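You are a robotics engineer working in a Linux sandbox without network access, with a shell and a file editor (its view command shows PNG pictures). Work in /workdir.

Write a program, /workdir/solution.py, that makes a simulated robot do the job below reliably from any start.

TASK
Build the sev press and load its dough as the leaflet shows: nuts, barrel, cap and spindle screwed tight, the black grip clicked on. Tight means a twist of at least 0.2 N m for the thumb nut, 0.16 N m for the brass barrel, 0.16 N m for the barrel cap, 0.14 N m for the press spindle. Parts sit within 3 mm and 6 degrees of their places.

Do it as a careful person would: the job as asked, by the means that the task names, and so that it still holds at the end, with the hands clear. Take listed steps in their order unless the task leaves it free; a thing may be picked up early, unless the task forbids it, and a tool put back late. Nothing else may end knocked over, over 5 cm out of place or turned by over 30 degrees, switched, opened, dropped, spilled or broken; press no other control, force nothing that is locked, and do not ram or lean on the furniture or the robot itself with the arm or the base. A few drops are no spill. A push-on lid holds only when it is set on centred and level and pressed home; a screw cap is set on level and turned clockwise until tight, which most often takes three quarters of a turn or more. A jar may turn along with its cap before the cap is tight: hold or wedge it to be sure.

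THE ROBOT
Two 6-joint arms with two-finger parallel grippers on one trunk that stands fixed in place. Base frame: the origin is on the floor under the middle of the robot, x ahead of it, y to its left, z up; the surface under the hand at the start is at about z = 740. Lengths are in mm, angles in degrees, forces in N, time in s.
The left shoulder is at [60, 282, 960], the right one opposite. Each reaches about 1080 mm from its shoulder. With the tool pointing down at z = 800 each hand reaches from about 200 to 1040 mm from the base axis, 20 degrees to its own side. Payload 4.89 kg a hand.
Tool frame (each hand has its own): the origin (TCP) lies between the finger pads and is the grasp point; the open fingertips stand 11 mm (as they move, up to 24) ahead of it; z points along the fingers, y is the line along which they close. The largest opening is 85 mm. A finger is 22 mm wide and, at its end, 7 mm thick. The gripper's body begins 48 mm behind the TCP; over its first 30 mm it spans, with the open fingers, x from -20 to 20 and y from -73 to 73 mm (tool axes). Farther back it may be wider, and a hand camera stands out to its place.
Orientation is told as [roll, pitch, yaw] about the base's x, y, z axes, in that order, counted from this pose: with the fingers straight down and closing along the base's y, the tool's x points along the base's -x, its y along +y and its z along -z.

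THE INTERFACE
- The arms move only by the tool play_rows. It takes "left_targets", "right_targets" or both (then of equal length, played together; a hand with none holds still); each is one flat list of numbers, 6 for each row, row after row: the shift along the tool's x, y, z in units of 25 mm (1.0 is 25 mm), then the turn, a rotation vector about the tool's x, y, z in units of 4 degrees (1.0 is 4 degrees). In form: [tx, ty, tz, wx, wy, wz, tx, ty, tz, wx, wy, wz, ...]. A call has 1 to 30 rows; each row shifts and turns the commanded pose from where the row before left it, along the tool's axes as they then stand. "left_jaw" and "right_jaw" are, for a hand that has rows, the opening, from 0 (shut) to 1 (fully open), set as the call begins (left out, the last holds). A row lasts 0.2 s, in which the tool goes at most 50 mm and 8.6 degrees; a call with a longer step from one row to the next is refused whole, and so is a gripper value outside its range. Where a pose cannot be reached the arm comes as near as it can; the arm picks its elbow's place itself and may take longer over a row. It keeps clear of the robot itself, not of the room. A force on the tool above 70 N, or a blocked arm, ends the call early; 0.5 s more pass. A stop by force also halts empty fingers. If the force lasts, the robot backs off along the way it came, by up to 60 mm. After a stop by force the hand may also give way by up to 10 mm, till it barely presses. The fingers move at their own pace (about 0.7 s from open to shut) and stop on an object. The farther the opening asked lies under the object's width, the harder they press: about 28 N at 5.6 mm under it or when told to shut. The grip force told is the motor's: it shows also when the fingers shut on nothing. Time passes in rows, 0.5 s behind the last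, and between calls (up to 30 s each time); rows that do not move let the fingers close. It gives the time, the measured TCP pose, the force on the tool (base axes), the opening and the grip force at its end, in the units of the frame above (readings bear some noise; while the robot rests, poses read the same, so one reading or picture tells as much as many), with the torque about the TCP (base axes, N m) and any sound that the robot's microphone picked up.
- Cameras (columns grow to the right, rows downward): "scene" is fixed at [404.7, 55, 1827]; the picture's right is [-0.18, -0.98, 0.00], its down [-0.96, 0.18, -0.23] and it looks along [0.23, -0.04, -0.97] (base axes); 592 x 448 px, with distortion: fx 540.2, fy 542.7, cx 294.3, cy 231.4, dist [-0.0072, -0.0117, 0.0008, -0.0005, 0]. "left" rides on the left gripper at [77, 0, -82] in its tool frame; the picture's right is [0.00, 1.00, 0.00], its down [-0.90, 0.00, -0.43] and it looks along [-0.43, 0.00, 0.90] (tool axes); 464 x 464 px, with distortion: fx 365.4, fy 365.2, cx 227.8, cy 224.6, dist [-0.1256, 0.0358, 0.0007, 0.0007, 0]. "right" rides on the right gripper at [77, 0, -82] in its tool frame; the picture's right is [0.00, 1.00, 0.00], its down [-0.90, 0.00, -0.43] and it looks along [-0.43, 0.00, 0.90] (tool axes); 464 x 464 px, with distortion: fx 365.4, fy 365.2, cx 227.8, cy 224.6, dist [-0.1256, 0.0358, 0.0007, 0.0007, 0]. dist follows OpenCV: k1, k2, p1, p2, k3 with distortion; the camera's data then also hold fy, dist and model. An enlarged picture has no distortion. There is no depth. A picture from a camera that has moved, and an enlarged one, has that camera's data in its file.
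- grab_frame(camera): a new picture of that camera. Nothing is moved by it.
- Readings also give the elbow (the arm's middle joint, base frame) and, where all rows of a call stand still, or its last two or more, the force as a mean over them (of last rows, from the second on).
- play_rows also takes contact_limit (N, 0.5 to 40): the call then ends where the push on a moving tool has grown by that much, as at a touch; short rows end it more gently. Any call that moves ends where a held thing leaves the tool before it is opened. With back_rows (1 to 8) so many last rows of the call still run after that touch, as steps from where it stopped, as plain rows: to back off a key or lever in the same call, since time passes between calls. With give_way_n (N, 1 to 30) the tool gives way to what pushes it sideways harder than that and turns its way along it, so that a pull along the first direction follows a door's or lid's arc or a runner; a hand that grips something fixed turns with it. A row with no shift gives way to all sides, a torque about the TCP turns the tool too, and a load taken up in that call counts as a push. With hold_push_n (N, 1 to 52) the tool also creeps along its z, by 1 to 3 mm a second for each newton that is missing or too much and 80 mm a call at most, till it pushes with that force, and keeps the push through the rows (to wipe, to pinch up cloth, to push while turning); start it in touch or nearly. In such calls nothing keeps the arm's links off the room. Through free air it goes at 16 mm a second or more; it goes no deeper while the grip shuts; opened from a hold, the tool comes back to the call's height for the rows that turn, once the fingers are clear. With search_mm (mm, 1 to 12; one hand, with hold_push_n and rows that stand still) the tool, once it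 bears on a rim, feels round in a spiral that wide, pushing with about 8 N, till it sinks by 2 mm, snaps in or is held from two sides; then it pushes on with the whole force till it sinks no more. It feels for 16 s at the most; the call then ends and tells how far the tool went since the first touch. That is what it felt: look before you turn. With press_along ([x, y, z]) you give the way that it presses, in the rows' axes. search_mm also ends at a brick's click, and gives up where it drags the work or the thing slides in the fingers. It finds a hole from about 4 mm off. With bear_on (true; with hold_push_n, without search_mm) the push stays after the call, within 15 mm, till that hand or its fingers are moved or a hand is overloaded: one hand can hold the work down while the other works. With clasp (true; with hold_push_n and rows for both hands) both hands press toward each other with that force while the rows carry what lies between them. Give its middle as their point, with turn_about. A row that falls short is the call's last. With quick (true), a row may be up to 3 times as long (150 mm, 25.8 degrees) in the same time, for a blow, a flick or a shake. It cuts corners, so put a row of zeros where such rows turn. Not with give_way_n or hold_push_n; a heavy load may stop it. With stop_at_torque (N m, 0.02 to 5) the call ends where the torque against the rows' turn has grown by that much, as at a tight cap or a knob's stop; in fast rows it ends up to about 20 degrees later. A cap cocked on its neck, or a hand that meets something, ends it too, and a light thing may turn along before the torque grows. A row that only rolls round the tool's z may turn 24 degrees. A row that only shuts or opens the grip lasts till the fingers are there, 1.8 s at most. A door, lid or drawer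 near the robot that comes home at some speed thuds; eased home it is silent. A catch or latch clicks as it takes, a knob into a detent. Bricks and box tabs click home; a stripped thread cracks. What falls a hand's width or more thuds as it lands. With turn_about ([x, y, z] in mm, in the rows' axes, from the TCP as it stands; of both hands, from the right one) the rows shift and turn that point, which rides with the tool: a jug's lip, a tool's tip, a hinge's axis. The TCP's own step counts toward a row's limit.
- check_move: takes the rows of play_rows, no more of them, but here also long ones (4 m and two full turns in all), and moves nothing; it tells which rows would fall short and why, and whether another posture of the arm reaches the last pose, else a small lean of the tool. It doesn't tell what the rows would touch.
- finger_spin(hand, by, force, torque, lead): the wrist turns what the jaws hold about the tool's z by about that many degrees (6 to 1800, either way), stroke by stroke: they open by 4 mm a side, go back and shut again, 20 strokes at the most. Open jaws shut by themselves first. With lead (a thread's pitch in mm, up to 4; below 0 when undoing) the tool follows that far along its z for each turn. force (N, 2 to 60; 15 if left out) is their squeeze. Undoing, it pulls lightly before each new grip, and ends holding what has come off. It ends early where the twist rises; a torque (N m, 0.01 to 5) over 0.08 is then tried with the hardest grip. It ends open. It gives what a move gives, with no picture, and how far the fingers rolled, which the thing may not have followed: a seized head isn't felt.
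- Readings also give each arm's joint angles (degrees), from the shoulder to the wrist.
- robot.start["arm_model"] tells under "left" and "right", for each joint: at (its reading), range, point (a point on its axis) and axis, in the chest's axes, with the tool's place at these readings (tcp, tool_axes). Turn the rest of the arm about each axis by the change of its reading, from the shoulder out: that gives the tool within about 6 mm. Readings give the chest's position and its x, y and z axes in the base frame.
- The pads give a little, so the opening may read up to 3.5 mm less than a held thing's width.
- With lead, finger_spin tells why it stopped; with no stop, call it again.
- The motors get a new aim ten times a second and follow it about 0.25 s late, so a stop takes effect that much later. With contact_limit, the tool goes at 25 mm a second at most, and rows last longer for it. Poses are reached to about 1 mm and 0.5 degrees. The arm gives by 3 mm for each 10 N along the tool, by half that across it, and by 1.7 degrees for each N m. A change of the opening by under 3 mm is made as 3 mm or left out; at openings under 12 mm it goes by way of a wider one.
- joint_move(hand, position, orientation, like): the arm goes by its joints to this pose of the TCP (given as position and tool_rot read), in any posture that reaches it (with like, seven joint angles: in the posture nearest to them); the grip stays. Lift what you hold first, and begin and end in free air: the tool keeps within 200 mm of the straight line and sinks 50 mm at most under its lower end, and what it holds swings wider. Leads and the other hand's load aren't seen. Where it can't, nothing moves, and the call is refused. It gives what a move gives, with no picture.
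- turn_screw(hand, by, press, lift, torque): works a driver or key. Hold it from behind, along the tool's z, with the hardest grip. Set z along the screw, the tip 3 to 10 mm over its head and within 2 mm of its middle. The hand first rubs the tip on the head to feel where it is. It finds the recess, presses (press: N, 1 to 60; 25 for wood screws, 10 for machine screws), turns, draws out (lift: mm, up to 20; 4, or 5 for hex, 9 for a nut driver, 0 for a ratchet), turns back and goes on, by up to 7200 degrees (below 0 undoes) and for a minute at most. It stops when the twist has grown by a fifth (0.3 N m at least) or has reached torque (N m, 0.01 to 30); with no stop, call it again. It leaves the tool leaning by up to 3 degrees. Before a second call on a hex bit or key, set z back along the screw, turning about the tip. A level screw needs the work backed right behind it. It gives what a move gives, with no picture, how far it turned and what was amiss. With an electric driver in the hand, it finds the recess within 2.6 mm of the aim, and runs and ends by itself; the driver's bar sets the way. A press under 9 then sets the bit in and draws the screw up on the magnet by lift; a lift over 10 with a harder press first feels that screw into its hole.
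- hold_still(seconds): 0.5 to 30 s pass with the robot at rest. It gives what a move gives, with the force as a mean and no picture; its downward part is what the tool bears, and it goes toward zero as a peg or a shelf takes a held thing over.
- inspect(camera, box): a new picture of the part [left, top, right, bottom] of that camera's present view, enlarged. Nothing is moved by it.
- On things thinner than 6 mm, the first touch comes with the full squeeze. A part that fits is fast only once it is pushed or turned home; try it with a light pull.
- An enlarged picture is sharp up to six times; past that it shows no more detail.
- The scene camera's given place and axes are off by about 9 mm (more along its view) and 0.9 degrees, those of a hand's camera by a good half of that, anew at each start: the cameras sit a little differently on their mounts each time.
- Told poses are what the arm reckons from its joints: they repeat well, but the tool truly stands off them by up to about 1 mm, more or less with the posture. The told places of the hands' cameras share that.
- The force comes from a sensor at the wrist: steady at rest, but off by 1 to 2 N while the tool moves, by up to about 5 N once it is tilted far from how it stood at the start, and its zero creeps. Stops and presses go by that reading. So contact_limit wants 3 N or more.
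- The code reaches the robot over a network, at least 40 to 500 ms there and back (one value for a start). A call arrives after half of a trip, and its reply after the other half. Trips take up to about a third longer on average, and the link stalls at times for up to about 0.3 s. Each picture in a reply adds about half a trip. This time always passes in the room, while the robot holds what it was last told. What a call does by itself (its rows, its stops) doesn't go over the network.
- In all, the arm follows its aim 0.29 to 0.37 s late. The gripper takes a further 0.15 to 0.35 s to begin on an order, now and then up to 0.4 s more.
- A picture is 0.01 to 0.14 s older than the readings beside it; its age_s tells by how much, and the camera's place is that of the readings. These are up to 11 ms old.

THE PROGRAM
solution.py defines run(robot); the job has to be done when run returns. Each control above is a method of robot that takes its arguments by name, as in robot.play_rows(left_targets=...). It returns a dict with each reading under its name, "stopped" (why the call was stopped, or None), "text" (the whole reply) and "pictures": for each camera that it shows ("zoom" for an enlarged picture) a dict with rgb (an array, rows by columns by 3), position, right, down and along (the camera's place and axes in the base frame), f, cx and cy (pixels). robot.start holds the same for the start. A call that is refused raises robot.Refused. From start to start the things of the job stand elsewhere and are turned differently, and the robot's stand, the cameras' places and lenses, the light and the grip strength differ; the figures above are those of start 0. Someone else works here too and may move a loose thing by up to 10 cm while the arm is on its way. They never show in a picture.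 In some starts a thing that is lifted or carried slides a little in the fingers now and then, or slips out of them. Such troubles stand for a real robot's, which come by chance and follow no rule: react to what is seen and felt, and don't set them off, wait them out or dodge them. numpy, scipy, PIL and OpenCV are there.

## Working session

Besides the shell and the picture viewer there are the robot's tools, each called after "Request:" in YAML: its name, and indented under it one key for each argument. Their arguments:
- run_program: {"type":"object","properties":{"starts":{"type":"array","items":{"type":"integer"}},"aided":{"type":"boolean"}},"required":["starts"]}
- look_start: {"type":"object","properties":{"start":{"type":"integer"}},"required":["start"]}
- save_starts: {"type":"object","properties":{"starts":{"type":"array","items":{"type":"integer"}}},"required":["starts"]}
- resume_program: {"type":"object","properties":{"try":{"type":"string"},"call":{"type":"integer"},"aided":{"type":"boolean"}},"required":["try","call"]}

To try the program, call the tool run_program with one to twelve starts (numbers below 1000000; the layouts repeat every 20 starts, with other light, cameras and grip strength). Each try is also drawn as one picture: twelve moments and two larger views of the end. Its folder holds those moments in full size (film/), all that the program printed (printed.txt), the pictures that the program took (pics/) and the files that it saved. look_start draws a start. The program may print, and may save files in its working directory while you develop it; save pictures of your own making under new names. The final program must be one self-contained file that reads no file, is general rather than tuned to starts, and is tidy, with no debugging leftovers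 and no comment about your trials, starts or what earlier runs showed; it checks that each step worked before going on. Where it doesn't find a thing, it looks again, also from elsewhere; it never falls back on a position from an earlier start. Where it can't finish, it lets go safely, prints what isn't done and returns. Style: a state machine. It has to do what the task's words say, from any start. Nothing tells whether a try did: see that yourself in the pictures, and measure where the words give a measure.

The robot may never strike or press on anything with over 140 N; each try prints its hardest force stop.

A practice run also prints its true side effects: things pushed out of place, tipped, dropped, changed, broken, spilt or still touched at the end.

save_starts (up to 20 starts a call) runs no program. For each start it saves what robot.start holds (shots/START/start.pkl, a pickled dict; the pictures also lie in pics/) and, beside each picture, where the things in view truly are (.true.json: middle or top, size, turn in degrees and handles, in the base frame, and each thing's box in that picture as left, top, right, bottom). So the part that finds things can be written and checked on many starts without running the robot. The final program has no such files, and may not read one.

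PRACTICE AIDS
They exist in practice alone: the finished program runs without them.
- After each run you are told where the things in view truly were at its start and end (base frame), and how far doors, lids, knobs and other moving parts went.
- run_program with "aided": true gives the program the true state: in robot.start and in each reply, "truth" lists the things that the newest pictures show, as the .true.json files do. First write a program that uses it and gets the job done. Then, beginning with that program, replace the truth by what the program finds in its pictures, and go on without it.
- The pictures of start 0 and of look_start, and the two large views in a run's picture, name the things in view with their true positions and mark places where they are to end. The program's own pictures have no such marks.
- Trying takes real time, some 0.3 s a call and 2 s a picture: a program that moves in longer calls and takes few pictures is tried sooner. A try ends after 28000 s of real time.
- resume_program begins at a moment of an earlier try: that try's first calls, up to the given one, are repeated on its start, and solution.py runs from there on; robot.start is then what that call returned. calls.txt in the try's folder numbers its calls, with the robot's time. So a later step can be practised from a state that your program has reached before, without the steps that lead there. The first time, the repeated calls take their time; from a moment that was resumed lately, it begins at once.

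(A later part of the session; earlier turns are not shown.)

```bash
cd /workdir && cat src/i_job.py
```

```text
# ---------------------------------------------------------------- the job

MOST_VISITS = 12  # to any one state, for any one step
DOUGH_OPENINGS = (34.5, 33.5, 32.5)  # these hold it well under the force that spoils it; the last two if dented


class Job:
    """The state machine. Each state is a method that returns the next state."""

    def __init__(self, robot):
        self.robot, readings = robot, dict(robot.start)
        self.arms = [Arm(robot, name, readings) for name in ("left", "right")]
        self.arm, self.parked, self.calibrated = self.arms[0], set(), False
        self.world, self.steps = World(), list(STEPS)
        self.all_visits = collections.defaultdict(collections.Counter)
        self.begin_step()

    def begin_step(self):
        self.visits = self.all_visits[self.step if self.steps else None]
        self.part, self.views, self.mistaken = None, [], []
        self.failed = None  # the state in which the last setback came
        self.at = None  # where over the base the part has been offered to its seat
        self.turned = 0.0  # since its thread took
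        self.fast = False  # screwed tight or clicked on
        self.unsure = False  # whether things may lie elsewhere than they were last seen
        self.knocked = False  # whether the part may have hit the one below it

    @property
    def step(self):
        return self.steps[0]

    def run(self):
        state = self.survey
        while state:
            self.visits[state] += 1
            if self.visits[state] > MOST_VISITS:
                return self.give_up()
            try:
                state = state()
            except Exception as trouble:  # a setback, a refused call, or pictures that nothing can be made of
                print(f"{self.step.shape.name if self.steps else 'end'}: {trouble}")
                self.failed, state = state, self.recover

    # Helpers

    def park(self, arm):
        if arm not in self.parked:
            self.world.travel(arm, Pose([450, 480 * arm.side, TABLE_HEIGHT + 330], TOOL_DOWN), FULL_OPENING)
            self.parked.add(arm)

    def work_with(self, arm):
        for other in self.arms:
            if other is not arm:
                self.park(other)
        self.parked.discard(arm)
        self.arm = arm

    def seat_foot(self, height):
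        return self.world.press.pose.apply(self.at + height * EZ)

    def seat_axis(self):
        """Where over the base the seat's axis was last seen."""
        return self.step.at + next(at for shape, at in self.world.built if shape is self.step.seat) * [1, 1, 0]

    def is_seated(self, seen, axis):
        """Whether the part, as seen, is in its place, or stands on its seat and is still to be fastened."""
        step, pose, next_state = self.step, stances(seen)[0], self.once_seated()
        highest = step.entry if next_state != self.next_step and self.visits[next_state] < 4 else step.home
        offset = self.world.press.pose.local(pose.p) - axis
        return np.linalg.norm(offset[:2]) < 2.7 and step.home - 2.5 < offset[2] < highest + 2.5 and pose.tilt < 5.5

    def once_seated(self):
        """The state that follows when the part is on its seat."""
        if self.step.thread and not self.fast:
            return self.screw
        return self.click if self.step.shape is GRIP and not self.fast else self.next_step

    def withdraw(self, distance=APPROACH):
        """Draws the open hand back along its fingers."""
        if self.arm.move(backed_off(self.arm.pose, distance), shift=12):
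            raise Setback("the hand is caught")

    def put_down_here(self):
        """Lowers the held part till it touches, and lets go."""
        arm = self.arm
        arm.creep(arm.pose.moved((TABLE_HEIGHT - arm.held.lowest) * EZ))
        arm.let_go(RELEASE_ROOM)
        self.withdraw()

    def see_press(self, views, occluders):
        """Takes the press's pose anew from views of the hand at work."""
        press = self.world.press
        yaws = range(-9, 10, 3) if self.failed or self.visits[self.fit_part] > 1 else [0]
        guesses = [press.pose @ Pose(R=turn(EZ, yaw)) for yaw in yaws]
        seen = best_fit(press.shape, views, guesses, shift_grid(6, 0, 0.7), 0.8, 2, occluders,
                        leeway=(5, 5, 0.3, 0.05, 0.05, 3))
        if seen.score < 0.3:
            raise Setback("the press is not where it was")
        press.pose = Pose(seen.pose.p, turn(EZ, bearing(seen.pose.R[:, 0])))

    def see_seat(self, view, occluders):
        """Where over the base the seat's axis is; the cradle and all on it have a little play."""
        if self.step.seat is BASE:
            return self.step.at
        fitted = self.world.fitted
        seat = next(item for item in fitted if item.shape is self.step.seat)
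        seen = fit(seat.shape, [view], seat.pose, (0.8, 0.5, 0.4, 0.3), leeway=(0.5, 0.5, 0.03, 0.02, 0.02, 0.5),
                   occluders=[*occluders, *[item for item in fitted if item is not seat]])
        trusted = seen.score > 0.4 and np.linalg.norm(seen.pose.p - seat.pose.p) < 1.5
        return self.world.press.pose.local((seen if trusted else seat).pose.p) * [1, 1, 0]

    def see_load(self, view):
        """Takes the pose of the part in the fingers anew; it may have slid or tipped between the pads."""
        arm, shape, expected = self.arm, self.step.shape, self.arm.held.pose
        if not arm.holds():
            raise Setback("it slipped out of the fingers")
        if shape is DOUGH:  # the grip bends its outline
            return
        firm = fit(shape, [view], expected, leeway=(0.2, 0.2, 0.2, 0.4, 0.4, 30))
        pads = arm.pose @ Pose((fingertip_lead(arm.opening) - 5) * EZ)
        guesses = [pads @ Pose(slid * EZ, turn(EY, tipped)) @ pads.inverse() @ expected @ Pose(R=turn(EZ, yaw))
                   for slid in range(-4, 13, 2) for tipped in (0, -5, 5, -11, 11, -20, 20)
                   for yaw in ((0, -10, 10) if shape is GRIP else (0,))]
        loose = best_fit(shape, [view], guesses, shift_grid(7, 0, 0.5), 0.6, 6, prior=expected,
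                         leeway=(8, 2, 8, 2, 15, 30), frame=pads)
        seen = loose if loose.score > firm.score + 0.05 and loose.support > firm.support + 5 else firm
        if seen.score < 0.3:
            raise Setback("the part does not show in the fingers")
        arm.load = Item(shape, arm.pose.inverse() @ seen.pose)

    # Finding

    def survey(self):
        """Looks over the whole table and finds all that is still loose."""
        world = self.world
        if self.calibrated:
            for arm in self.arms:
                self.park(arm)
        views = survey_views(self.arms, self.visits[self.survey] - 1)
        self.parked = set()
        if not self.calibrated:
            self.calibrate_cameras(views)
        top = TopView(views)
        world.press = top.find_press(world.press.shape, world.press.pose)
        world.furniture = top.find_furniture()
        for item in world.fitted + world.furniture:
            top.explain(item)
        world.cloths = top.find_cloths()
        shape, wanted = self.step.shape, [step.shape for step in self.steps]
        world.loose = top.find_parts(wanted, self.mistaken)
        if self.failed and sum(item.shape is shape and item.score > 0.5 for item in world.loose) < wanted.count(shape):
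            world.loose += top.find_fallen(shape, world.press.pose.apply(perches(self.step)), self.mistaken)
        self.part, self.unsure = None, False
        return self.locate if self.at is None else self.check

    def calibrate_cameras(self, views):
        world, top = self.world, TopView(views)
        world.press, world.furniture = top.find_press(BASE), top.find_furniture()
        self.parked = {self.arms[0]}  # the survey ends with it well aside
        for arm in reversed(self.arms):
            self.work_with(arm)
            guess = Pose([*world.press.pose.p[:2], TABLE_HEIGHT], turn(EZ, bearing(world.press.pose.R[:, 0])))
            mount, base = calibrate(calibration_views(world, arm), guess)
            if base.score < 0.55:
                raise Setback("the base does not show well enough to set the camera by")
            arm.mount, world.press = mount, base
            for view in views:
                if view.hand == arm.name:
                    view.camera = view.told.nudged(mount)
        self.calibrated = True

    def locate(self):
        """Looks closely at the part from two sides, and chooses the hand and the grasp."""
        world, shape = self.world, self.step.shape
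        candidates = [item for item in world.loose if item.shape is shape]
        if not candidates:
            self.mistaken = []
            raise Setback("it is not in sight")
        if self.part not in candidates:
            self.part = max(candidates, key=lambda item: item.score - stances(item)[0].tilt / 600)
        part = self.part
        arms = sorted(self.arms, key=lambda arm: arm.side * (world.press.pose.p[1] - part.middle[1]))
        able = [arm for arm in arms if can_finish(world, arm, self.step) and reaches(arm, part.middle)]
        self.work_with((able + [arm for arm in arms if reaches(arm, part.middle)] + arms)[0])
        spins = ((60, -60), (150, 30), (-30, -150))[(self.visits[self.locate] - 1) % 3]
        self.views = []
        for pose in world.viewpoints(self.arm, part.middle, 105, spins[::1 if self.arm.spin > np.mean(spins) else -1]):
            world.travel(self.arm, pose, FULL_OPENING)
            self.views.append(self.arm.look(part.middle, shape.reach + 18))
        seen = recognise(part, self.views, world.ground_under(part), world.around(part))
        least = convincing_score(shape) - 0.14 - 0.012 * self.visits[self.locate]
        if seen.score > least and self.is_seated(seen, self.seat_axis()):
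            world.loose.remove(part)
            self.part, self.at = seen, self.seat_axis()
            return self.once_seated()
        if seen.score < least or any(seen.overlaps(item) for item in world.fitted):
            raise Setback("it is not where it was seen")
        part.pose, part.score = seen.pose, seen.score
        if np.linalg.norm((part.middle - world.press.pose.p)[:2]) < BASE.radius:
            self.knocked = True
            return self.pick
        return self.look_back if self.knocked and self.step.over else self.pick

    # Moving a part

    def choose_grasp(self):
        """A grasp to fit the part with, or else one to set it down upright, or lying, where there is room."""
        world, arm, part, step = self.world, self.arm, self.part, self.step
        if not (self.knocked and step.over):
            grasp = plan_grasp(world, arm, part, 0, step.lean,
                               lambda load, band: plan_fitting(world, arm, step, load, band.width))
            if grasp:
                return grasp, self.fit_part
        spots = world.free_spots(self.arms, part.shape.reach)
        for tilt in resting_tilts(part.shape):
            grasp = plan_grasp(world, arm, part, tilt, 70 if topples(part.shape, tilt) else 58,
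                               lambda load, band: plan_setting_down(world, arm, spots, load, band.width, tilt, 2.5))
            if grasp:
                return grasp, self.set_down
        raise Setback("there is no way to take it")

    def pick(self):
        world, arm, part = self.world, self.arm, self.part
        grasp, next_state = self.choose_grasp()
        shape, near = part.shape, world.around(part)
        world.travel(arm, backed_off(grasp.pose @ grasp.hold.inverse(), APPROACH), grasp.opening)
        if abs(arm.opening - grasp.opening) > 2:
            arm.set_jaws(grasp.opening)
        view = arm.look(part.middle, shape.reach + 8)
        pose = fit(shape, self.views + [view], grasp.pose, (0.8, 0.5, 0.3, 0.3), occluders=near).pose
        still_there = fit(shape, [view], pose, (1, 0.7, 0.4, 0.3), leeway=(1,) * 6, occluders=near)
        if still_there.score < (0.28 if self.visits[self.pick] % 2 else 0.15):
            return self.locate
        tool = pose @ grasp.hold.inverse()
        arm.settle(backed_off(tool, APPROACH), 1.2)
        left = arm.creep(tool)
        if left > 2.5:
            arm.missed.append(tool)
            raise Setback("the fingers met something on the way down")
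        arm.settle(backed_off(tool, left + 0.5 if left > 1 else 0), 0.8)
        miss = arm.pose.local(tool.p) * [1, 0, 1]
        arm.load, self.at, self.fast = Item(shape, grasp.hold.moved(miss)), None, False
        if not self.close_on(grasp.band.width):
            arm.load = None
            arm.missed.append(tool)
            raise Setback("the fingers did not close on it")
        world.loose.remove(part)
        self.unscrew()
        if arm.move(arm.pose.moved(28 * EZ), shift=7) or not arm.holds():
            raise Setback("it did not come up with the hand")
        return next_state

    def close_on(self, width):
        """Closes the fingers on the part. Tells whether they hold something about that wide."""
        arm = self.arm
        if self.step.shape is not DOUGH:
            arm.set_jaws(0)
            return arm.holds() and abs(arm.opening - width) < 4.5
        for opening in DOUGH_OPENINGS:
            arm.set_jaws(width + 3)
            arm.set_jaws(opening)
            if arm.resting_squeeze() > 1.3:
                break
        return arm.holds() and arm.reading("gripper_force") < 8

    def unscrew(self):
        """Takes the held part off its thread, if it has gone on badly."""
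        arm, step = self.arm, self.step
        offset = self.world.press.pose.local(arm.held.pose.p) - step.at
        on_seat = np.linalg.norm(offset[:2]) < 6 and step.home - 5 < offset[2] < step.entry + 4
        if not (step.thread and on_seat and self.resists_pull()):
            return
        for _ in range(6 if arm.load.pose.tilt > 170 else 0):
            arm.call("finger_spin", hand=arm.name, by=-360 * (step.thread.turns + 1), force=40,
                     lead=-step.thread.pitch)
            if arm.holds():
                return
        raise Setback("it does not come off its thread")

    def resists_pull(self):
        """Whether the held part stays down under a light pull."""
        arm, before = self.arm, self.arm.pose
        arm.move(before.moved(7 * EZ), shift=0.6, contact_limit=6)
        if not arm.holds():
            raise Setback("it slipped out of the fingers")
        return arm.pose.p[2] - before.p[2] < 1.5

    def set_down(self):
        """Puts the held part on the bare table, to take it anew."""
        world, arm, shape = self.world, self.arm, self.step.shape
        spots = world.free_spots(self.arms, shape.reach)
        plans = (plan_setting_down(world, arm, spots, arm.load, arm.opening, tilt, 5)
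                 for tilt in resting_tilts(shape) + [180])
        tool = next(filter(None, plans), None)
        if tool is None:
            raise Setback("there is no way to set it down")
        world.travel(arm, tool.moved(25 * EZ))
        self.see_load(arm.look(arm.held.middle, shape.reach + 12))
        tool = tool.moved((TABLE_HEIGHT - Item(shape, tool @ arm.load.pose).lowest) * EZ)
        lift = least_lift(world, arm, tool, arm.opening, 16) or 0
        if arm.creep(tool.moved((lift or -1.5) * EZ), slack=5) > 12:
            world.furniture.append(Item(shape, tool @ arm.load.pose))
            raise Setback("something lies on the spot for it")
        self.part, self.at = arm.held, None
        toppled = topples(shape, self.part.pose.tilt)
        if toppled:
            self.part.pose = Pose([*self.part.middle[:2], TABLE_HEIGHT])
        arm.let_go(RELEASE_ROOM + 4)
        world.loose.append(self.part)
        self.withdraw()
        return self.survey if self.unsure or toppled else self.locate

    def fit_part(self):
        """Brings the held part over its seat, looks at both, and lowers it till it sits."""
        world, arm, step = self.world, self.arm, self.step
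        above = plan_fitting(world, arm, step, arm.load, arm.opening)
        if above is None:
            return self.set_down
        world.travel(arm, above)
        between = (arm.held.middle + world.press.pose.apply(step.at + step.entry * EZ)) / 2
        close = arm.look(between, min(step.shape.reach, 45) + 22)
        self.see_load(close)
        self.see_press([arm.look(world.press.middle, 110), close], [arm.held])
        self.at, held = self.see_seat(close, [arm.held]), arm.held
        R = swing(held.pose.axis, EZ) @ held.pose.R
        if step.shape is CRADLE:
            R = turn(EZ, wrap(bearing(world.press.pose.R[:, 0]) - bearing(R[:, 0]), CRADLE.period)) @ R
        tool = Pose(self.seat_foot(step.rest), R) @ arm.load.pose.inverse()
        lift = least_lift(world, arm, tool, arm.opening, step.drop + 1)
        if lift is None:
            return self.set_down
        if step.shape is DISH:
            arm.settle(tool.moved((hover_height(world, step) - step.rest - 10) * EZ), 1.5)
        arm.settle(tool.moved((step.entry + 6 - step.rest) * EZ), 0.4)
        if not self.lower(tool.moved(lift * EZ), expect_touch=lift < 0.6):
            arm.move(tool.moved((step.entry + 15 - step.rest) * EZ), shift=8)
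            return self.fit_part if self.visits[self.fit_part] % 3 else self.set_down
        if step.thread:
            return self.start_thread
        arm.let_go(RELEASE_ROOM)
        self.withdraw()
        return self.click if step.shape is GRIP else self.check

    def lower(self, goal, expect_touch):
        """Lowers the held part into its seat, feeling round if it catches. Tells whether it got there."""
        arm, step = self.arm, self.step
        beyond = 2.5 if expect_touch else 0.0
        for feeling in (False, True):
            if feeling:
                arm.play([STILL] * 2, hold_push_n=5, search_mm=3, press_along=self.downward())
            past_entry = self.seat_foot(step.entry - 3)[2] - arm.held.pose.p[2]
            if goal.p[2] - arm.pose.p[2] + 6 < past_entry < -1:
                arm.creep(arm.pose.moved(past_entry * EZ))
            place = arm.pose if feeling else goal
            arm.creep(Pose([*place.p[:2], goal.p[2] - beyond], goal.R), slack=beyond + 2.2)
            if not arm.holds():
                raise Setback("it slipped out of the fingers")
            if arm.pose.p[2] - goal.p[2] < 2.2:
                return True
        return False

    def downward(self):
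        return (-self.arm.load.pose.axis).round(4).tolist()

    # Fastening

    def start_thread(self):
        """Presses and turns the part till a light pull shows that its thread has taken."""
        arm, down = self.arm, self.downward()
        rows = [np.r_[0, 0, 0, 7.5 * np.array(down)]] * round(first_turn(arm.load) / 7.5)
        push = dict(hold_push_n=3.5, press_along=down, turn_about=arm.load.pose.p.round(2).tolist())
        for feeling in (False, True):
            if feeling:
                arm.play([-row for row in rows], turn_about=push["turn_about"])
                arm.creep(arm.pose.moved(-10 * EZ), slack=7)
                arm.play([STILL] * 2, hold_push_n=5, search_mm=3, press_along=down)
            arm.play([STILL] + rows, **push)
            self.part = arm.held
            if self.resists_pull():
                self.turned = first_turn(arm.load)
                straight = arm.load.pose.tilt > 176 and not feeling
                arm.let_go(RELEASE_ROOM + 1)
                if straight:
                    return self.screw
                self.withdraw()
                return self.check
        arm.move(arm.pose.moved(20 * EZ), shift=7)
        return self.fit_part if self.visits[self.fit_part] % 3 else self.set_down

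    def screw(self):
        """Turns the part, stroke by stroke, till it is tight."""
        arm, step, thread = self.arm, self.step, self.step.thread
        width = BANDS[step.shape][0].width
        height = np.clip(self.world.press.pose.local(self.part.pose.p)[2], step.home, step.rest)
        before, snug, idle, stroke = self.turned, False, [], 2 * SPIN_LIMIT - 6
        while not self.fast and self.turned - before < 360 * (thread.turns + 2.5):
            foot = self.seat_foot(max(height - thread.pitch * (self.turned - before) / 360, step.home))
            tool = arm.spun(coaxial_pose(step.shape, foot), SPIN_LIMIT - 3)
            if np.linalg.norm(arm.pose.p - tool.p) > 12:
                self.world.travel(arm, backed_off(tool, APPROACH), width + 12)
                if arm.creep(tool) > 2.5:
                    raise Setback("the fingers met something on the way down")
            elif arm.move(tool):
                raise Setback("the open hand was stopped")
            arm.settle(tool, 0.8)
            idle.append(arm.twist)
            arm.set_jaws(0)
            if abs(arm.opening - width) > 4.5:
                raise Setback("it is not between the fingers")
            spin = arm.spin
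            if not snug:
                brisk = np.clip(360 * thread.turns - 70 - self.turned, 0, stroke)
                snug = bool(arm.play(rolls(brisk) + rolls(stroke - brisk, 8), hold_push_n=3, stop_at_torque=0.18))
            if snug:
                snug = self.tighten(np.mean(idle))
            self.turned += max(spin - arm.spin, 60)
            arm.let_go(width + 10 - arm.opening)
        self.withdraw()
        return self.check

    def tighten(self, zero):
        """Turns on by small steps to well over the twist asked. Tells whether the thread still feels snug."""
        arm, tight, twists = self.arm, self.step.thread.tight, []
        while arm.spin > 10 - SPIN_LIMIT:
            arm.play(rolls(4 if twists and twists[-1] > 0.09 else 7))
            twists.append(arm.twist - zero)
            slipping = sum(twist > 0.6 * tight for twist in twists) > 14 and sorted(twists)[-2] > 1.15 * tight
            if twists[-1] > tight + 0.11 or slipping:
                self.fast = True
                return True
            if len(twists) > 7 and max(twists[-8:]) < 0.09:
                return False
        return True

    def click(self):
        """Presses the grip home with the shut fingertips."""
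        arm, step = self.arm, self.step
        top = self.seat_foot(step.rest + GRIP.height)
        tool = arm.spun(Pose(top + fingertip_lead(0) * EZ, TOOL_DOWN), np.clip(arm.spin, -140, 140))
        arm.move(tool.moved(14 * EZ), shift=12)
        arm.set_jaws(0)
        if arm.opening > 3 or arm.creep(tool.moved(-4 * EZ), slack=8) > 12:
            raise Setback("the fingertips did not reach its top")
        arm.heard = ""
        for force in (20, 35, 50):
            arm.play([STILL] * 10, hold_push_n=force)
            if "click" in arm.heard or "snap" in arm.heard:
                self.fast = True
                break
        self.withdraw(20)
        return self.check if self.fast else self.try_grip

    def try_grip(self):
        """No click was heard: a light pull tells whether the grip is on all the same."""
        arm, width = self.arm, BANDS[GRIP][0].width
        tool = arm.spun(coaxial_pose(GRIP, self.seat_foot(self.step.home)), arm.spin)
        arm.set_jaws(width + 14)
        if arm.creep(tool) < 2.5:
            arm.set_jaws(0)
            before = arm.pose
            arm.move(before.moved(3 * EZ), shift=0.3, contact_limit=3)
            self.fast = arm.pose.p[2] - before.p[2] < 1.2
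            arm.move(before, shift=1, contact_limit=4)
            arm.let_go(RELEASE_ROOM)
        self.withdraw()
        return self.check

    # Checking, and getting out of trouble

    def check(self):
        """Looks whether the part sits in its place."""
        world, arm, step = self.world, self.arm, self.step
        shape, spin = step.shape, np.clip(arm.spin, -150, 150)
        for turned in (0, 100, 200):
            middle = self.seat_foot(step.home + shape.height / 2)
            pose = world.viewpoints(arm, middle, shape.height / 2 + 70, [wrap(spin - np.sign(spin) * turned, 320)])[0]
            if shape is DOUGH:  # it shows only from straight above the barrel
                pose = world.viewpoints(arm, middle - 60 * pose.R[:, 0], 105, [arm.posture(pose).spin])[0]
            world.travel(arm, pose, FULL_OPENING)
            view = arm.look(middle, shape.reach + 20)
            self.see_press([arm.look(world.press.middle, 110)], [Item(shape, Pose(self.seat_foot(step.home)))])
            home = Pose(self.seat_foot(step.home), world.press.pose.R)
            self.part = self.see_dough(view, home) if shape is DOUGH else self.see_seated(view, home)
            if self.part.score > 0.35 and self.is_seated(self.part, self.at):
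                return self.once_seated()
        self.part, self.at = Item(shape, home), None
        world.loose.append(self.part)
        return self.locate

    def see_seated(self, view, home):
        """The part on its seat's axis, as far down as it has gone."""
        step = self.step
        guesses = [home @ Pose(up * EZ, turn(EZ, yaw)) for up in np.arange(0, step.entry - step.home + 4, 2)
                   for yaw in (range(0, 30, 5) if step.shape is GRIP else [0])]
        return best_fit(step.shape, [view], guesses, shift_grid(2, 0, 0.5), 0.6, occluders=self.world.fitted,
                        prior=home, leeway=(0.3, 0.3, 30, 1, 1, 30))

    def see_dough(self, view, home):
        """The dough deep in the barrel. It may be dented, and counts as seen only if it hides the die's holes."""
        seen = best_fit(DOUGH, [view], [home], shift_grid(2, 0, 0.5), 0.6, occluders=self.world.fitted, prior=home,
                        leeway=(0.2, 0.2, 0.3, 0.3, 0.3, 30))
        seen.score *= view.mottling(home.apply(DOUGH.height * EZ), 9) < 0.04
        return seen

    def next_step(self):
        self.world.set_built(self.world.built + [(self.step.shape, self.at + self.step.home * EZ)])
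        print(f"{self.step.shape.name}: fitted")
        self.steps.pop(0)
        self.begin_step()
        return self.locate if self.steps else self.finish

    def look_back(self):
        """Opens the step of the part below again, to check that part and to set it right if need be."""
        world, step = self.world, next(step for step in STEPS if step.shape is self.step.over)
        self.work_with(max(self.arms, key=lambda arm: (can_finish(world, arm, step), arm is self.arm)))
        world.set_built([(shape, at) for shape, at in world.built if shape is not step.shape])
        self.steps.insert(0, step)
        self.begin_step()
        self.at = self.seat_axis()
        return self.check

    def recover(self):
        """Frees the hand after a setback and picks the state to go on with."""
        arm, self.unsure = self.arm, True
        self.knocked |= arm.load is not None
        if self.failed in (self.locate, self.pick) and self.part in self.world.loose:
            self.mistaken.append(self.part)
        if arm.holds() and arm.creep(arm.pose.moved(20 * EZ), limit=8) < 15:
            return self.set_down
        arm.let_go(12)
        if arm.pose.p[2] < TABLE_HEIGHT + self.world.press.shape.height + 60:
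            arm.creep(backed_off(arm.pose, APPROACH), limit=10)
        if not self.steps:
            return self.finish
        return self.survey if self.at is None or self.failed in (self.check, self.survey) else self.check

    def finish(self):
        for arm in self.arms:
            self.park(arm)
        print("The press is built and loaded.")

    def give_up(self):
        """Puts down what is held, clears the hands and tells what is left."""
        for put_down in (self.set_down, self.put_down_here):
                if self.arm.holds():
                    put_down()
        for arm in self.arms:
                self.park(arm)
        print("Not done:", ", ".join(step.shape.name for step in self.steps) or "clearing the hands")


def run(robot):
    Job(robot).run()
```

```bash
cd /workdir && sed -n 540,680p runs/027_start139/log.txt | cut -c1-260; ls runs/027_start139 | head -50
```

```text
# check brass barrel call435 t769.2
   436 t770.7 r n1 jaw=85 p[737.9, -40.5, 938.0] r[-0.1, 0.1, 119.5] F[-0.4, -0.1, 0.3] T[0.04, -0.05, 0.0] w85.0 g0.0   
  > see_press.best_fit v[438] press sc0.62 su171 p[738.0, -41.1, 740.2] tilt0.1 yaw40.0 TRUE [738.0, -40.0, 774.0] tilt0 z[740.0, 808.0]
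  > see_seated.best_fit v[437] brass barrel sc0.65 su97 p[737.5, -41.5, 803.1] tilt0.2 yaw40.0 TRUE [737.0, -41.0, 836.0] tilt0 z[803.0, 868.0]
# next_step brass barrel call438 t770.7
# locate dough roll call438 t770.7
   439 t774.9 r n9 jaw=85 p[807.7, -373.1, 871.6] r[0.4, -0.2, 53.3] F[-0.4, -0.5, 0.2] T[0.11, -0.06, 0.01] w85.0 g0.1   
   441 t777.0 r n6 jaw=85 p[809.1, -371.6, 871.7] r[-0.2, -0.1, -67.0] F[-0.4, -0.2, 0.1] T[0.04, -0.06, -0.01] w85.0 g0.0   
  > locate.recognise v[440, 442] dough roll sc0.72 su123 p[806.7, -371.6, 789.3] tilt179.7 yaw180.0 TRUE [807.0, -371.0, 768.0] tilt0 z[749.0, 787.0]
# pick dough roll call442 t777.0
  > grasp tool0 lean0 Band(width=38, height=30, depth=6) pad[ 0.   0.  16.7] open52
   443 t779.6 r n1 jaw=52 p[806.8, -372.0, 833.5] r[0.5, 0.0, -64.0] F[-0.5, -0.2, 0.6] T[0.07, -0.05, 0.02] w52.1 g0.1   
  > pick.fit v[440, 442, 444] dough roll sc0.70 su169 p[806.8, -371.5, 751.1] tilt0.2 yaw-169.4 TRUE [807.0, -371.0, 768.0] tilt0 z[749.0, 787.0]
  > pick.fit v[444] dough roll sc0.60 su55 p[806.7, -371.2, 751.1] tilt0.3 yaw-169.4 TRUE [807.0, -371.0, 768.0] tilt0 z[749.0, 787.0]
   445 t782.7 r n11 contact=4 p[806.4, -371.8, 797.9] r[-0.2, -0.3, -64.5] F[-0.4, 0.1, 0.7] T[0.02, -0.06, 0.02] w52.1 g0.0   
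   446 t783.8 r n1 jaw=41 p[806.3, -371.9, 798.0] r[-0.2, -0.3, -64.5] F[-0.1, 0.1, 0.8] T[0.0, -0.02, 0.02] w41.3 g0.1   
   447 t785.1 r n1 jaw=34.5 p[806.3, -372.0, 798.8] r[-0.1, -0.3, -64.5] F[-0.7, 0.0, 3.2] T[0.02, 0.0, 0.02] w30.8 g20.4   
   448 t786.2 r n1 jaw=34.5 p[806.8, -372.2, 797.8] r[-0.1, -0.3, -64.5] F[-0.3, 0.2, 0.3] T[0.02, -0.04, 0.02] w34.6 g1.3 STOP stopped in row 1 (right hand): the held thing left the tool; the commanded pose is now the measured one  
   449 t787.1 r n1  p[806.8, -372.2, 797.8] r[-0.1, -0.3, -64.5] F[-0.5, 0.2, 0.3] T[0.01, -0.07, 0.02] w34.6 g1.3   
   450 t788.4 r n1 jaw=41 p[806.8, -372.2, 797.8] r[-0.1, -0.3, -64.5] F[-0.2, 0.0, 0.4] T[0.04, -0.03, 0.01] w40.9 g0.1   
   451 t790.6 r n1 jaw=33.5 p[806.5, -372.1, 798.6] r[-0.1, -0.3, -64.5] F[-0.2, 0.0, 0.7] T[0.04, -0.04, 0.0] w29.7 g20.0   
   452 t791.4 r n1 jaw=33.5 p[806.4, -371.8, 797.4] r[-0.1, -0.3, -64.5] F[-0.4, -0.4, 0.4] T[0.1, -0.04, 0.0] w33.9 g0.5 STOP stopped in row 1 (right hand): the held thing left the tool; the commanded pose is now the measured one  
   453 t792.3 r n1  p[806.5, -371.8, 797.4] r[-0.1, -0.3, -64.5] F[-0.4, -0.2, 0.0] T[0.08, -0.04, 0.02] w33.9 g0.8   
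   454 t793.4 r n1 jaw=41 p[806.5, -371.8, 797.5] r[-0.1, -0.3, -64.5] F[-0.4, -0.4, 0.6] T[0.1, -0.06, 0.01] w40.9 g0.2   
   455 t795.5 r n1 jaw=32.5 p[806.5, -371.8, 797.8] r[-0.1, -0.3, -64.5] F[-0.3, -0.4, 0.5] T[0.1, -0.05, 0.01] w33.6 g4.8 STOP stopped in row 1 (right hand): the held thing left the tool; the commanded pose is now the measured one  
   456 t796.4 r n1  p[806.5, -371.8, 797.9] r[-0.1, -0.3, -64.5] F[-0.1, -0.5, 0.7] T[0.09, -0.02, 0.02] w33.2 g1.7   
   457 t797.9 r n4  p[806.4, -372.0, 825.5] r[-0.1, -0.3, -64.5] F[-0.4, 0.1, -0.4] T[0.0, -0.05, -0.01] w33.2 g1.9   
# fit_part dough roll call457 t797.9
   458 t802.0 r n14  p[738.2, -41.2, 950.1] r[-0.1, 0.3, -35.1] F[-0.1, -0.4, -0.6] T[0.09, -0.03, -0.01] w33.2 g1.5   
  > see_press.best_fit v[460, 459] press sc0.59 su369 p[737.7, -40.8, 740.4] tilt0.2 yaw40.0 TRUE [738.0, -40.0, 774.0] tilt0 z[740.0, 808.0]
  > see_seat.fit v[459] brass barrel sc0.62 su75 p[737.5, -41.2, 803.4] tilt0.0 yaw40.0 TRUE [737.0, -41.0, 836.0] tilt0 z[803.0, 868.0]
   461 t804.5 r n2  p[738.4, -41.2, 922.6] r[0.2, -0.3, -35.1] F[-0.3, -0.2, 0.3] T[0.05, -0.04, 0.0] w33.2 g1.9   
   462 t805.5 r n1  p[737.0, -40.9, 921.1] r[-0.2, -0.1, -35.1] F[-0.6, -0.5, 0.4] T[0.1, -0.07, 0.01] w33.2 g2.1   
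   463 t806.4 r n1  p[737.6, -41.9, 921.7] r[0.0, 0.3, -35.1] F[-0.4, 0.3, -0.3] T[-0.02, -0.06, -0.01] w33.2 g1.8   
   464 t808.1 r n5 contact=4 p[737.6, -41.9, 913.3] r[-0.1, 0.3, -35.1] F[-0.5, -0.3, 0.2] T[0.08, -0.06, 0.02] w33.2 g1.4   
   465 t810.4 r n8 contact=4 p[737.4, -41.3, 892.7] r[0.2, -0.3, -35.1] F[-0.3, 0.1, 0.3] T[0.02, -0.03, 0.01] w33.2 g2.2   
   466 t811.9 r n1 jaw=42.2 p[737.4, -41.4, 892.7] r[0.2, -0.3, -35.1] F[-0.1, -0.2, 0.6] T[0.06, -0.01, 0.01] w42.0 g0.2   
   467 t813.2 r n3  p[737.3, -41.4, 927.7] r[0.3, -0.3, -35.1] F[-0.2, -0.2, -0.2] T[0.05, -0.04, -0.01] w42.0 g0.1   
# check dough roll call467 t813.2
   468 t814.9 r n2 jaw=85 p[786.8, -75.7, 929.1] r[-0.2, -0.1, -38.3] F[-0.5, 0.3, 0.0] T[0.0, -0.09, 0.0] w85.0 g0.1   
  > see_press.best_fit v[470] press sc0.63 su176 p[737.6, -40.8, 740.6] tilt0.1 yaw40.3 TRUE [738.0, -40.0, 774.0] tilt0 z[740.0, 808.0]
  > see_dough.best_fit v[469] dough roll sc0.49 su29 p[736.9, -41.2, 805.5] tilt0.6 yaw40.3 TRUE [736.0, -41.0, 824.0] tilt0 z[805.0, 843.0]
# next_step dough roll call470 t814.9
# locate white piston call470 t814.9
   471 t817.5 r n4 jaw=85 p[724.2, -195.4, 866.7] r[0.3, 0.3, -52.7] F[-0.4, 0.4, 0.3] T[-0.04, -0.04, 0.02] w85.0 g0.1   
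   473 t819.7 r n6 jaw=85 p[725.5, -195.9, 866.2] r[0.0, 0.3, 68.0] F[-0.4, -0.3, 0.2] T[0.08, -0.06, 0.01] w85.0 g0.1   
  > locate.recognise v[472, 474] white piston sc0.77 su163 p[725.0, -196.0, 750.1] tilt0.1 yaw0.0 TRUE [725.0, -195.0, 760.0] tilt0 z[749.0, 771.0]
# pick white piston call474 t819.7
  > grasp tool0 lean0 Band(width=41, height=16.5, depth=4) pad[ 0.   0.  18.3] open55
   475 t822.4 r n1 jaw=55 p[724.9, -195.4, 819.7] r[0.0, 0.0, 62.0] F[-0.4, -0.1, 0.5] T[0.04, -0.07, 0.02] w55.3 g0.0   
  > pick.fit v[472, 474, 476] white piston sc0.77 su233 p[724.9, -196.0, 750.1] tilt0.1 yaw122.1 TRUE [725.0, -195.0, 760.0] tilt0 z[749.0, 771.0]
  > pick.fit v[476] white piston sc0.67 su71 p[724.9, -196.0, 750.0] tilt0.1 yaw122.1 TRUE [725.0, -195.0, 760.0] tilt0 z[749.0, 771.0]
   477 t825.6 r n11 contact=4 p[724.2, -196.3, 784.7] r[0.0, 0.0, 62.0] F[-0.3, 0.2, 0.4] T[0.01, -0.04, 0.01] w55.3 g0.0   
   478 t826.5 r n1  p[725.2, -195.6, 785.0] r[0.0, 0.0, 62.0] F[-0.4, 0.0, -0.1] T[0.02, -0.04, 0.01] w55.3 g0.1   
   479 t828.6 r n1 jaw=0 p[725.2, -195.6, 784.9] r[0.0, 0.0, 62.0] F[-0.1, -0.1, 0.2] T[0.03, -0.03, 0.01] w40.2 g36.1   
   480 t830.2 r n4  p[725.0, -195.5, 813.0] r[0.0, 0.1, 62.0] F[-0.3, 0.0, -0.3] T[0.04, -0.05, 0.0] w40.2 g36.8   
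# fit_part white piston call480 t830.2
   481 t833.1 r n9  p[737.1, -40.6, 940.3] r[-0.2, 0.0, 70.2] F[-0.2, 0.1, -0.2] T[0.02, -0.03, 0.01] w40.2 g36.5   
  > see_load.fit v[482] white piston sc0.67 su69 p[737.8, -41.3, 905.5] tilt0.2 yaw130.2 TRUE [738.0, -41.0, 916.0] tilt0 z[905.0, 927.0]
  > see_load.best_fit v[482] white piston sc0.68 su70 p[737.8, -41.5, 905.8] tilt0.2 yaw131.6 TRUE [738.0, -41.0, 916.0] tilt0 z[905.0, 927.0]
  > see_press.best_fit v[483, 482] press sc0.57 su359 p[737.8, -41.1, 740.6] tilt0.1 yaw40.0 TRUE [738.0, -40.0, 774.0] tilt0 z[740.0, 808.0]
  > see_seat.fit v[482] brass barrel sc0.62 su73 p[737.6, -41.4, 803.6] tilt0.0 yaw40.0 TRUE [737.0, -41.0, 836.0] tilt0 z[803.0, 868.0]
   484 t836.3 r n3  p[736.9, -40.7, 909.5] r[-0.2, 0.1, 70.2] F[-0.3, -0.3, -0.2] T[0.08, -0.04, 0.0] w40.2 g36.6   
   485 t838.0 r n5 contact=4 p[737.4, -40.3, 900.9] r[-0.2, 0.0, 70.2] F[0.2, 0.3, 0.1] T[0.0, 0.04, 0.02] w40.2 g36.9   
   486 t839.7 r n5 contact=4 p[736.3, -41.4, 892.4] r[-0.6, 0.4, 70.2] F[-0.4, 0.5, 0.2] T[0.02, -0.03, 0.02] w40.2 g36.5   
   487 t841.0 r n1 jaw=49.2 p[736.3, -41.4, 892.5] r[-0.5, 0.4, 70.2] F[-0.3, 0.1, 0.5] T[0.01, -0.03, 0.03] w49.3 g0.1   
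   488 t842.3 r n3  p[735.8, -40.6, 927.2] r[-0.6, 0.3, 70.2] F[-0.1, 0.0, 0.1] T[0.02, -0.01, -0.01] w49.3 g0.1   
# check white piston call488 t842.3
   489 t843.8 r n1 jaw=85 p[737.7, -41.5, 935.4] r[-0.1, 0.1, 70.2] F[-0.1, 0.4, -0.3] T[-0.02, 0.0, -0.01] w85.0 g0.1   
  > see_press.best_fit v[491] press sc0.64 su274 p[738.0, -41.0, 740.0] tilt0.1 yaw40.0 TRUE [738.0, -40.0, 774.0] tilt0 z[740.0, 808.0]
  > see_seated.best_fit v[490] white piston sc0.76 su64 p[737.5, -41.8, 843.4] tilt0.8 yaw40.0 TRUE [737.0, -41.0, 854.0] tilt0 z[843.0, 865.0]
# next_step white piston call491 t843.8
# locate barrel cap call491 t843.8
   492 t847.9 r n6 jaw=85 p[639.8, -284.5, 865.9] r[0.2, 0.1, 60.0] F[-0.3, 0.3, 0.1] T[0.01, -0.03, 0.0] w85.0 g0.1   
   494 t850.8 r n6 jaw=85 p[639.6, -286.1, 865.9] r[0.0, 0.1, -59.7] F[-0.1, 0.2, 0.0] T[0.01, 0.0, 0.01] w85.0 g0.0   
  > locate.recognise v[493, 495] barrel cap sc0.73 su158 p[639.9, -285.9, 750.4] tilt0.2 yaw0.0 TRUE [640.0, -285.0, 759.0] tilt0 z[749.0, 769.0]
# pick barrel cap call495 t850.8
  > grasp tool40 lean40 Band(width=58, height=7, depth=5) pad[ 6.5  0.  14.2] open72
  FAULT flip
   496 t854.5 r n7 jaw=72 p[616.6, -272.3, 799.6] r[0.4, -40.1, -30.7] F[1.7, 1.0, 2.4] T[0.06, 0.37, -0.18] w72.4 g0.0   
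  > pick.fit v[493, 495, 497] barrel cap sc0.75 su237 p[639.9, -285.9, 750.2] tilt0.3 yaw-165.1 TRUE [640.0, -285.0, 759.0] tilt0 z[749.0, 769.0]
  > pick.fit v[497] barrel cap sc0.68 su80 p[639.8, -285.9, 749.8] tilt0.2 yaw-165.1 TRUE [640.0, -285.0, 759.0] tilt0 z[749.0, 769.0]
   498 t857.7 r n11 contact=4 p[636.1, -284.2, 772.6] r[-0.2, -39.9, -29.8] F[1.7, 1.7, 1.9] T[-0.04, 0.33, -0.21] w72.4 g0.1   
   499 t859.8 r n1 jaw=0 p[636.0, -284.1, 773.0] r[-0.3, -40.2, -29.8] F[2.3, 2.3, 5.1] T[-0.12, 0.29, -0.21] w57.0 g36.3   
   500 t861.3 r n4  p[635.9, -284.0, 800.6] r[-0.3, -40.1, -29.8] F[1.4, 1.5, 0.6] T[-0.04, 0.3, -0.22] w57.0 g35.8   
# set_down barrel cap call500 t861.3
   501 t867.0 r n23  p[540.9, -52.8, 792.2] r[0.5, 68.0, -89.3] F[-1.4, 2.7, 0.2] T[-0.35, -0.05, -0.19] w57.0 g36.8   
  > see_load.fit v[502] barrel cap sc0.63 su77 p[541.1, -29.5, 796.0] tilt108.0 yaw-162.8 TRUE [541.0, -38.0, 793.0] tilt108 z[752.0, 834.0]
  > see_load.best_fit v[502] barrel cap sc0.63 su81 p[541.1, -29.7, 796.5] tilt108.3 yaw-162.4 TRUE [541.0, -38.0, 793.0] tilt108 z[752.0, 834.0]
   503 t869.6 r n7 contact=4 p[540.0, -53.1, 773.1] r[0.5, 68.0, -89.8] F[-1.6, 2.8, 0.5] T[-0.39, -0.06, -0.21] w57.0 g36.5   
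   504 t870.9 r n1 jaw=70 p[540.1, -53.2, 773.1] r[0.5, 68.0, -89.8] F[-1.3, 2.6, 1.9] T[-0.42, -0.04, -0.18] w70.3 g0.0   
   505 t872.2 r n3  p[539.2, -85.5, 786.5] r[0.5, 68.0, -89.8] F[-1.1, 3.0, 1.1] T[-0.33, -0.03, -0.17] w70.3 g0.1   
# survey barrel cap call505 t872.2
   506 t876.9 r n19 jaw=85 p[451.2, -480.5, 1069.9] r[0.0, 0.1, 0.1] F[-0.4, 0.3, 0.0] T[-0.01, -0.06, 0.0] w85.0 g0.0   
   507 t879.0 l n7  p[427.8, 170.4, 1074.7] r[0.3, 12.0, 0.1] F[0.3, 2.7, -1.3] T[-0.37, 0.12, 0.08] w85.0 g0.2   
   507 t879.0 r n7  p[428.4, -330.9, 1075.1] r[-0.1, 12.0, 0.0] F[-0.7, -0.3, -0.7] T[0.06, -0.08, 0.02] w85.0 g0.0   
   510 t880.7 l n3  p[539.3, 169.7, 1075.1] r[-0.4, 12.0, 0.0] F[0.1, 1.3, -0.3] T[-0.19, 0.06, 0.03] w85.0 g0.0   
   510 t880.7 r n3  p[539.0, -329.4, 1074.7] r[-0.1, 12.1, 0.0] F[-0.9, 0.1, -0.6] T[0.0, -0.11, 0.02] w85.0 g0.0   
   513 t882.4 l n3  p[658.1, 169.6, 1074.8] r[0.0, 12.1, 0.1] F[-0.4, 1.9, -0.4] T[-0.27, -0.01, 0.05] w85.0 g0.0   
   513 t882.4 r n3  p[657.7, -330.4, 1074.7] r[0.1, 12.1, 0.0] F[-1.0, -0.3, -0.5] T[0.05, -0.14, 0.0] w85.0 g0.0   
   516 t884.2 l n3  p[789.3, 170.2, 1073.5] r[0.0, 12.1, 0.1] F[0.4, 2.0, -1.5] T[-0.26, 0.1, 0.06] w85.0 g0.1   
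   516 t884.2 r n3  p[789.2, -330.3, 1074.4] r[0.1, 12.1, 0.0] F[-0.2, -0.3, -0.7] T[0.07, -0.02, 0.01] w85.0 g0.1   
   519 t886.8 l n6  p[789.3, 429.7, 1076.3] r[0.2, 11.7, -0.4] F[0.4, 1.2, -1.0] T[-0.16, 0.11, 0.03] w85.0 g0.1   
   519 t886.8 r n6  p[747.9, -69.7, 1075.3] r[0.2, 11.6, 0.0] F[-0.5, -0.3, -0.9] T[0.05, -0.06, 0.03] w85.0 g0.1   
   522 t889.4 l n3  p[659.4, 429.6, 1074.5] r[-0.1, 12.2, 0.0] F[0.1, 1.6, -0.8] T[-0.2, 0.07, 0.04] w85.0 g0.1   
   522 t889.4 r n3  p[659.4, -70.2, 1074.6] r[0.0, 12.0, -0.1] F[-1.0, -0.6, -0.6] T[0.09, -0.13, -0.01] w85.0 g0.0   
   525 t891.9 l n3  p[538.5, 429.6, 1074.9] r[-0.1, 12.2, 0.0] F[0.6, 1.5, -0.9] T[-0.19, 0.14, 0.04] w85.0 g0.0   
   525 t891.9 r n3  p[538.2, -69.6, 1075.4] r[0.0, 12.0, -0.1] F[-0.5, -0.4, -0.4] T[0.07, -0.07, 0.0] w85.0 g0.0   
   528 t894.5 l n3  p[427.6, 430.0, 1075.0] r[0.2, 11.8, 0.0] F[-0.2, 2.0, -0.7] T[-0.27, 0.03, 0.05] w85.0 g0.1   
   528 t894.5 r n3  p[428.6, -70.9, 1074.7] r[0.0, 12.0, -0.1] F[-0.7, 0.0, -0.5] T[0.02, -0.11, 0.03] w85.0 g0.1   
  found 
    barrel cap sc0.59 su197 p[536.8, -67.1, 758.9] tilt175.8 yaw179.9 
    black hand grip sc0.76 su286 p[522.9, -391.1, 737.1] tilt6.2 yaw11.4 
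    press spindle sc0.49 su126 p[796.9, -170.1, 750.3] tilt74.8 yaw-90.0 
    board sc0.81 su376 p[729.5, 243.9, 739.7] tilt0.1 yaw-0.1 
    board sc0.76 su347 p[729.8, -285.9, 739.8] tilt0.0 yaw-0.1 
    cradle rails sc1.00 su0 p[729.5, 243.9, 739.7] tilt0.1 yaw-0.1 
    spindle holder sc1.00 su0 p[730.8, -285.9, 739.8] tilt0.0 yaw-0.1 
    leaflet sc1.00 su0 p[895.7, -15.0, 739.8] tilt30.0 yaw0.0 
    wall sc1.00 su0 p[1072.7, -21.0, 739.8] tilt0.0 yaw0.0
# locate barrel cap call530 t894.5
   531 t918.2 l n2 jaw=85 p[449.8, 480.4, 1070.1] r[-0.3, 0.1, -0.1] F[-0.7, 0.5, -1.0] T[-0.04, -0.09, 0.02] w85.0 g0.0   
   532 t920.4 r n7 jaw=85 p[535.5, -67.3, 853.5] r[0.2, 0.1, 53.8] F[-0.9, 0.0, 0.3] T[0.02, -0.13, 0.02] w85.0 g0.0   
   534 t922.5 r n6 jaw=85 p[536.3, -67.7, 854.1] r[0.1, 0.1, 173.6] F[-0.4, 0.2, 0.3] T[0.01, -0.06, 0.0] w85.0 g0.2   
  > locate.recognise v[533, 535] barrel cap sc0.66 su127 p[537.9, -66.8, 760.5] tilt179.5 yaw-180.0
# pick barrel cap call535 t922.5
  > grasp None
  > grasp None
  > grasp None
  SETBACK there is no way to take it
# recover barrel cap call535 t922.5
   536 t931.1 r n1 jaw=85 p[536.3, -67.7, 854.0] r[0.2, 0.1, 173.5] F[-0.4, 0.2, 0.2] T[-0.01, -0.07, -0.01] w85.0 g0.0   
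   537 t934.0 r n11 contact=10 p[536.0, -67.7, 889.1] r[0.1, 0.1, 173.5] F[-0.3, -0.1, -0.1] T[0.05, -0.05, -0.01] w85.0 g0.1   
# survey barrel cap call537 t934.0
   538 t937.9 r n16 jaw=85 p[450.1, -480.1, 1071.3] r[0.1, 0.0, -0.2] F[0.1, 0.2, 0.1] T[0.02, 0.02, 0.01] w85.0 g0.1   
   539 t940.3 l n8  p[425.1, 145.0, 1013.9] r[0.2, 11.8, 20.1] F[-0.5, 2.2, -0.1] T[-0.28, -0.04, 0.07] w85.0 g0.1   
   539 t940.3 r n8  p[424.5, -354.6, 1014.5] r[-0.3, 12.2, 20.0] F[-0.5, 0.0, -0.1] T[0.01, -0.09, 0.02] w85.0 g0.0   
   542 t942.8 l n3  p[534.6, 145.4, 1015.4] r[-0.1, 11.8, 20.1] F[0.0, 1.8, -1.1] T[-0.26, 0.06, 0.05] w85.0 g0.1   
   542 t942.8 r n3  p[533.8, -356.1, 1015.3] r[0.3, 11.9, 20.2] F[-0.4, -0.2, -0.5] T[0.05, -0.03, 0.01] w85.0 g0.1   
   545 t945.3 l n3  p[655.1, 145.0, 1015.0] r[-0.2, 12.2, 20.1] F[-0.2, 1.5, -0.5] T[-0.22, 0.02, 0.04] w85.0 g0.0   
   545 t945.3 r n3  p[655.1, -354.3, 1014.9] r[-0.2, 11.8, 20.1] F[-0.5, 0.0, -0.3] T[0.03, -0.07, 0.03] w85.0 g0.2   
calls.txt
film
film.png
log.txt
pics
printed.txt
solution.py
state111.pkl
state120.pkl
state133.pkl
state142.pkl
state155.pkl
state164.pkl
state203.pkl
state212.pkl
state251.pkl
state260.pkl
state311.pkl
state359.pkl
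state371.pkl
state380.pkl
state438.pkl
state45.pkl
state457.pkl
state470.pkl
state480.pkl
state491.pkl
state54.pkl
state67.pkl
state76.pkl
state89.pkl
state98.pkl
views.pkl
```

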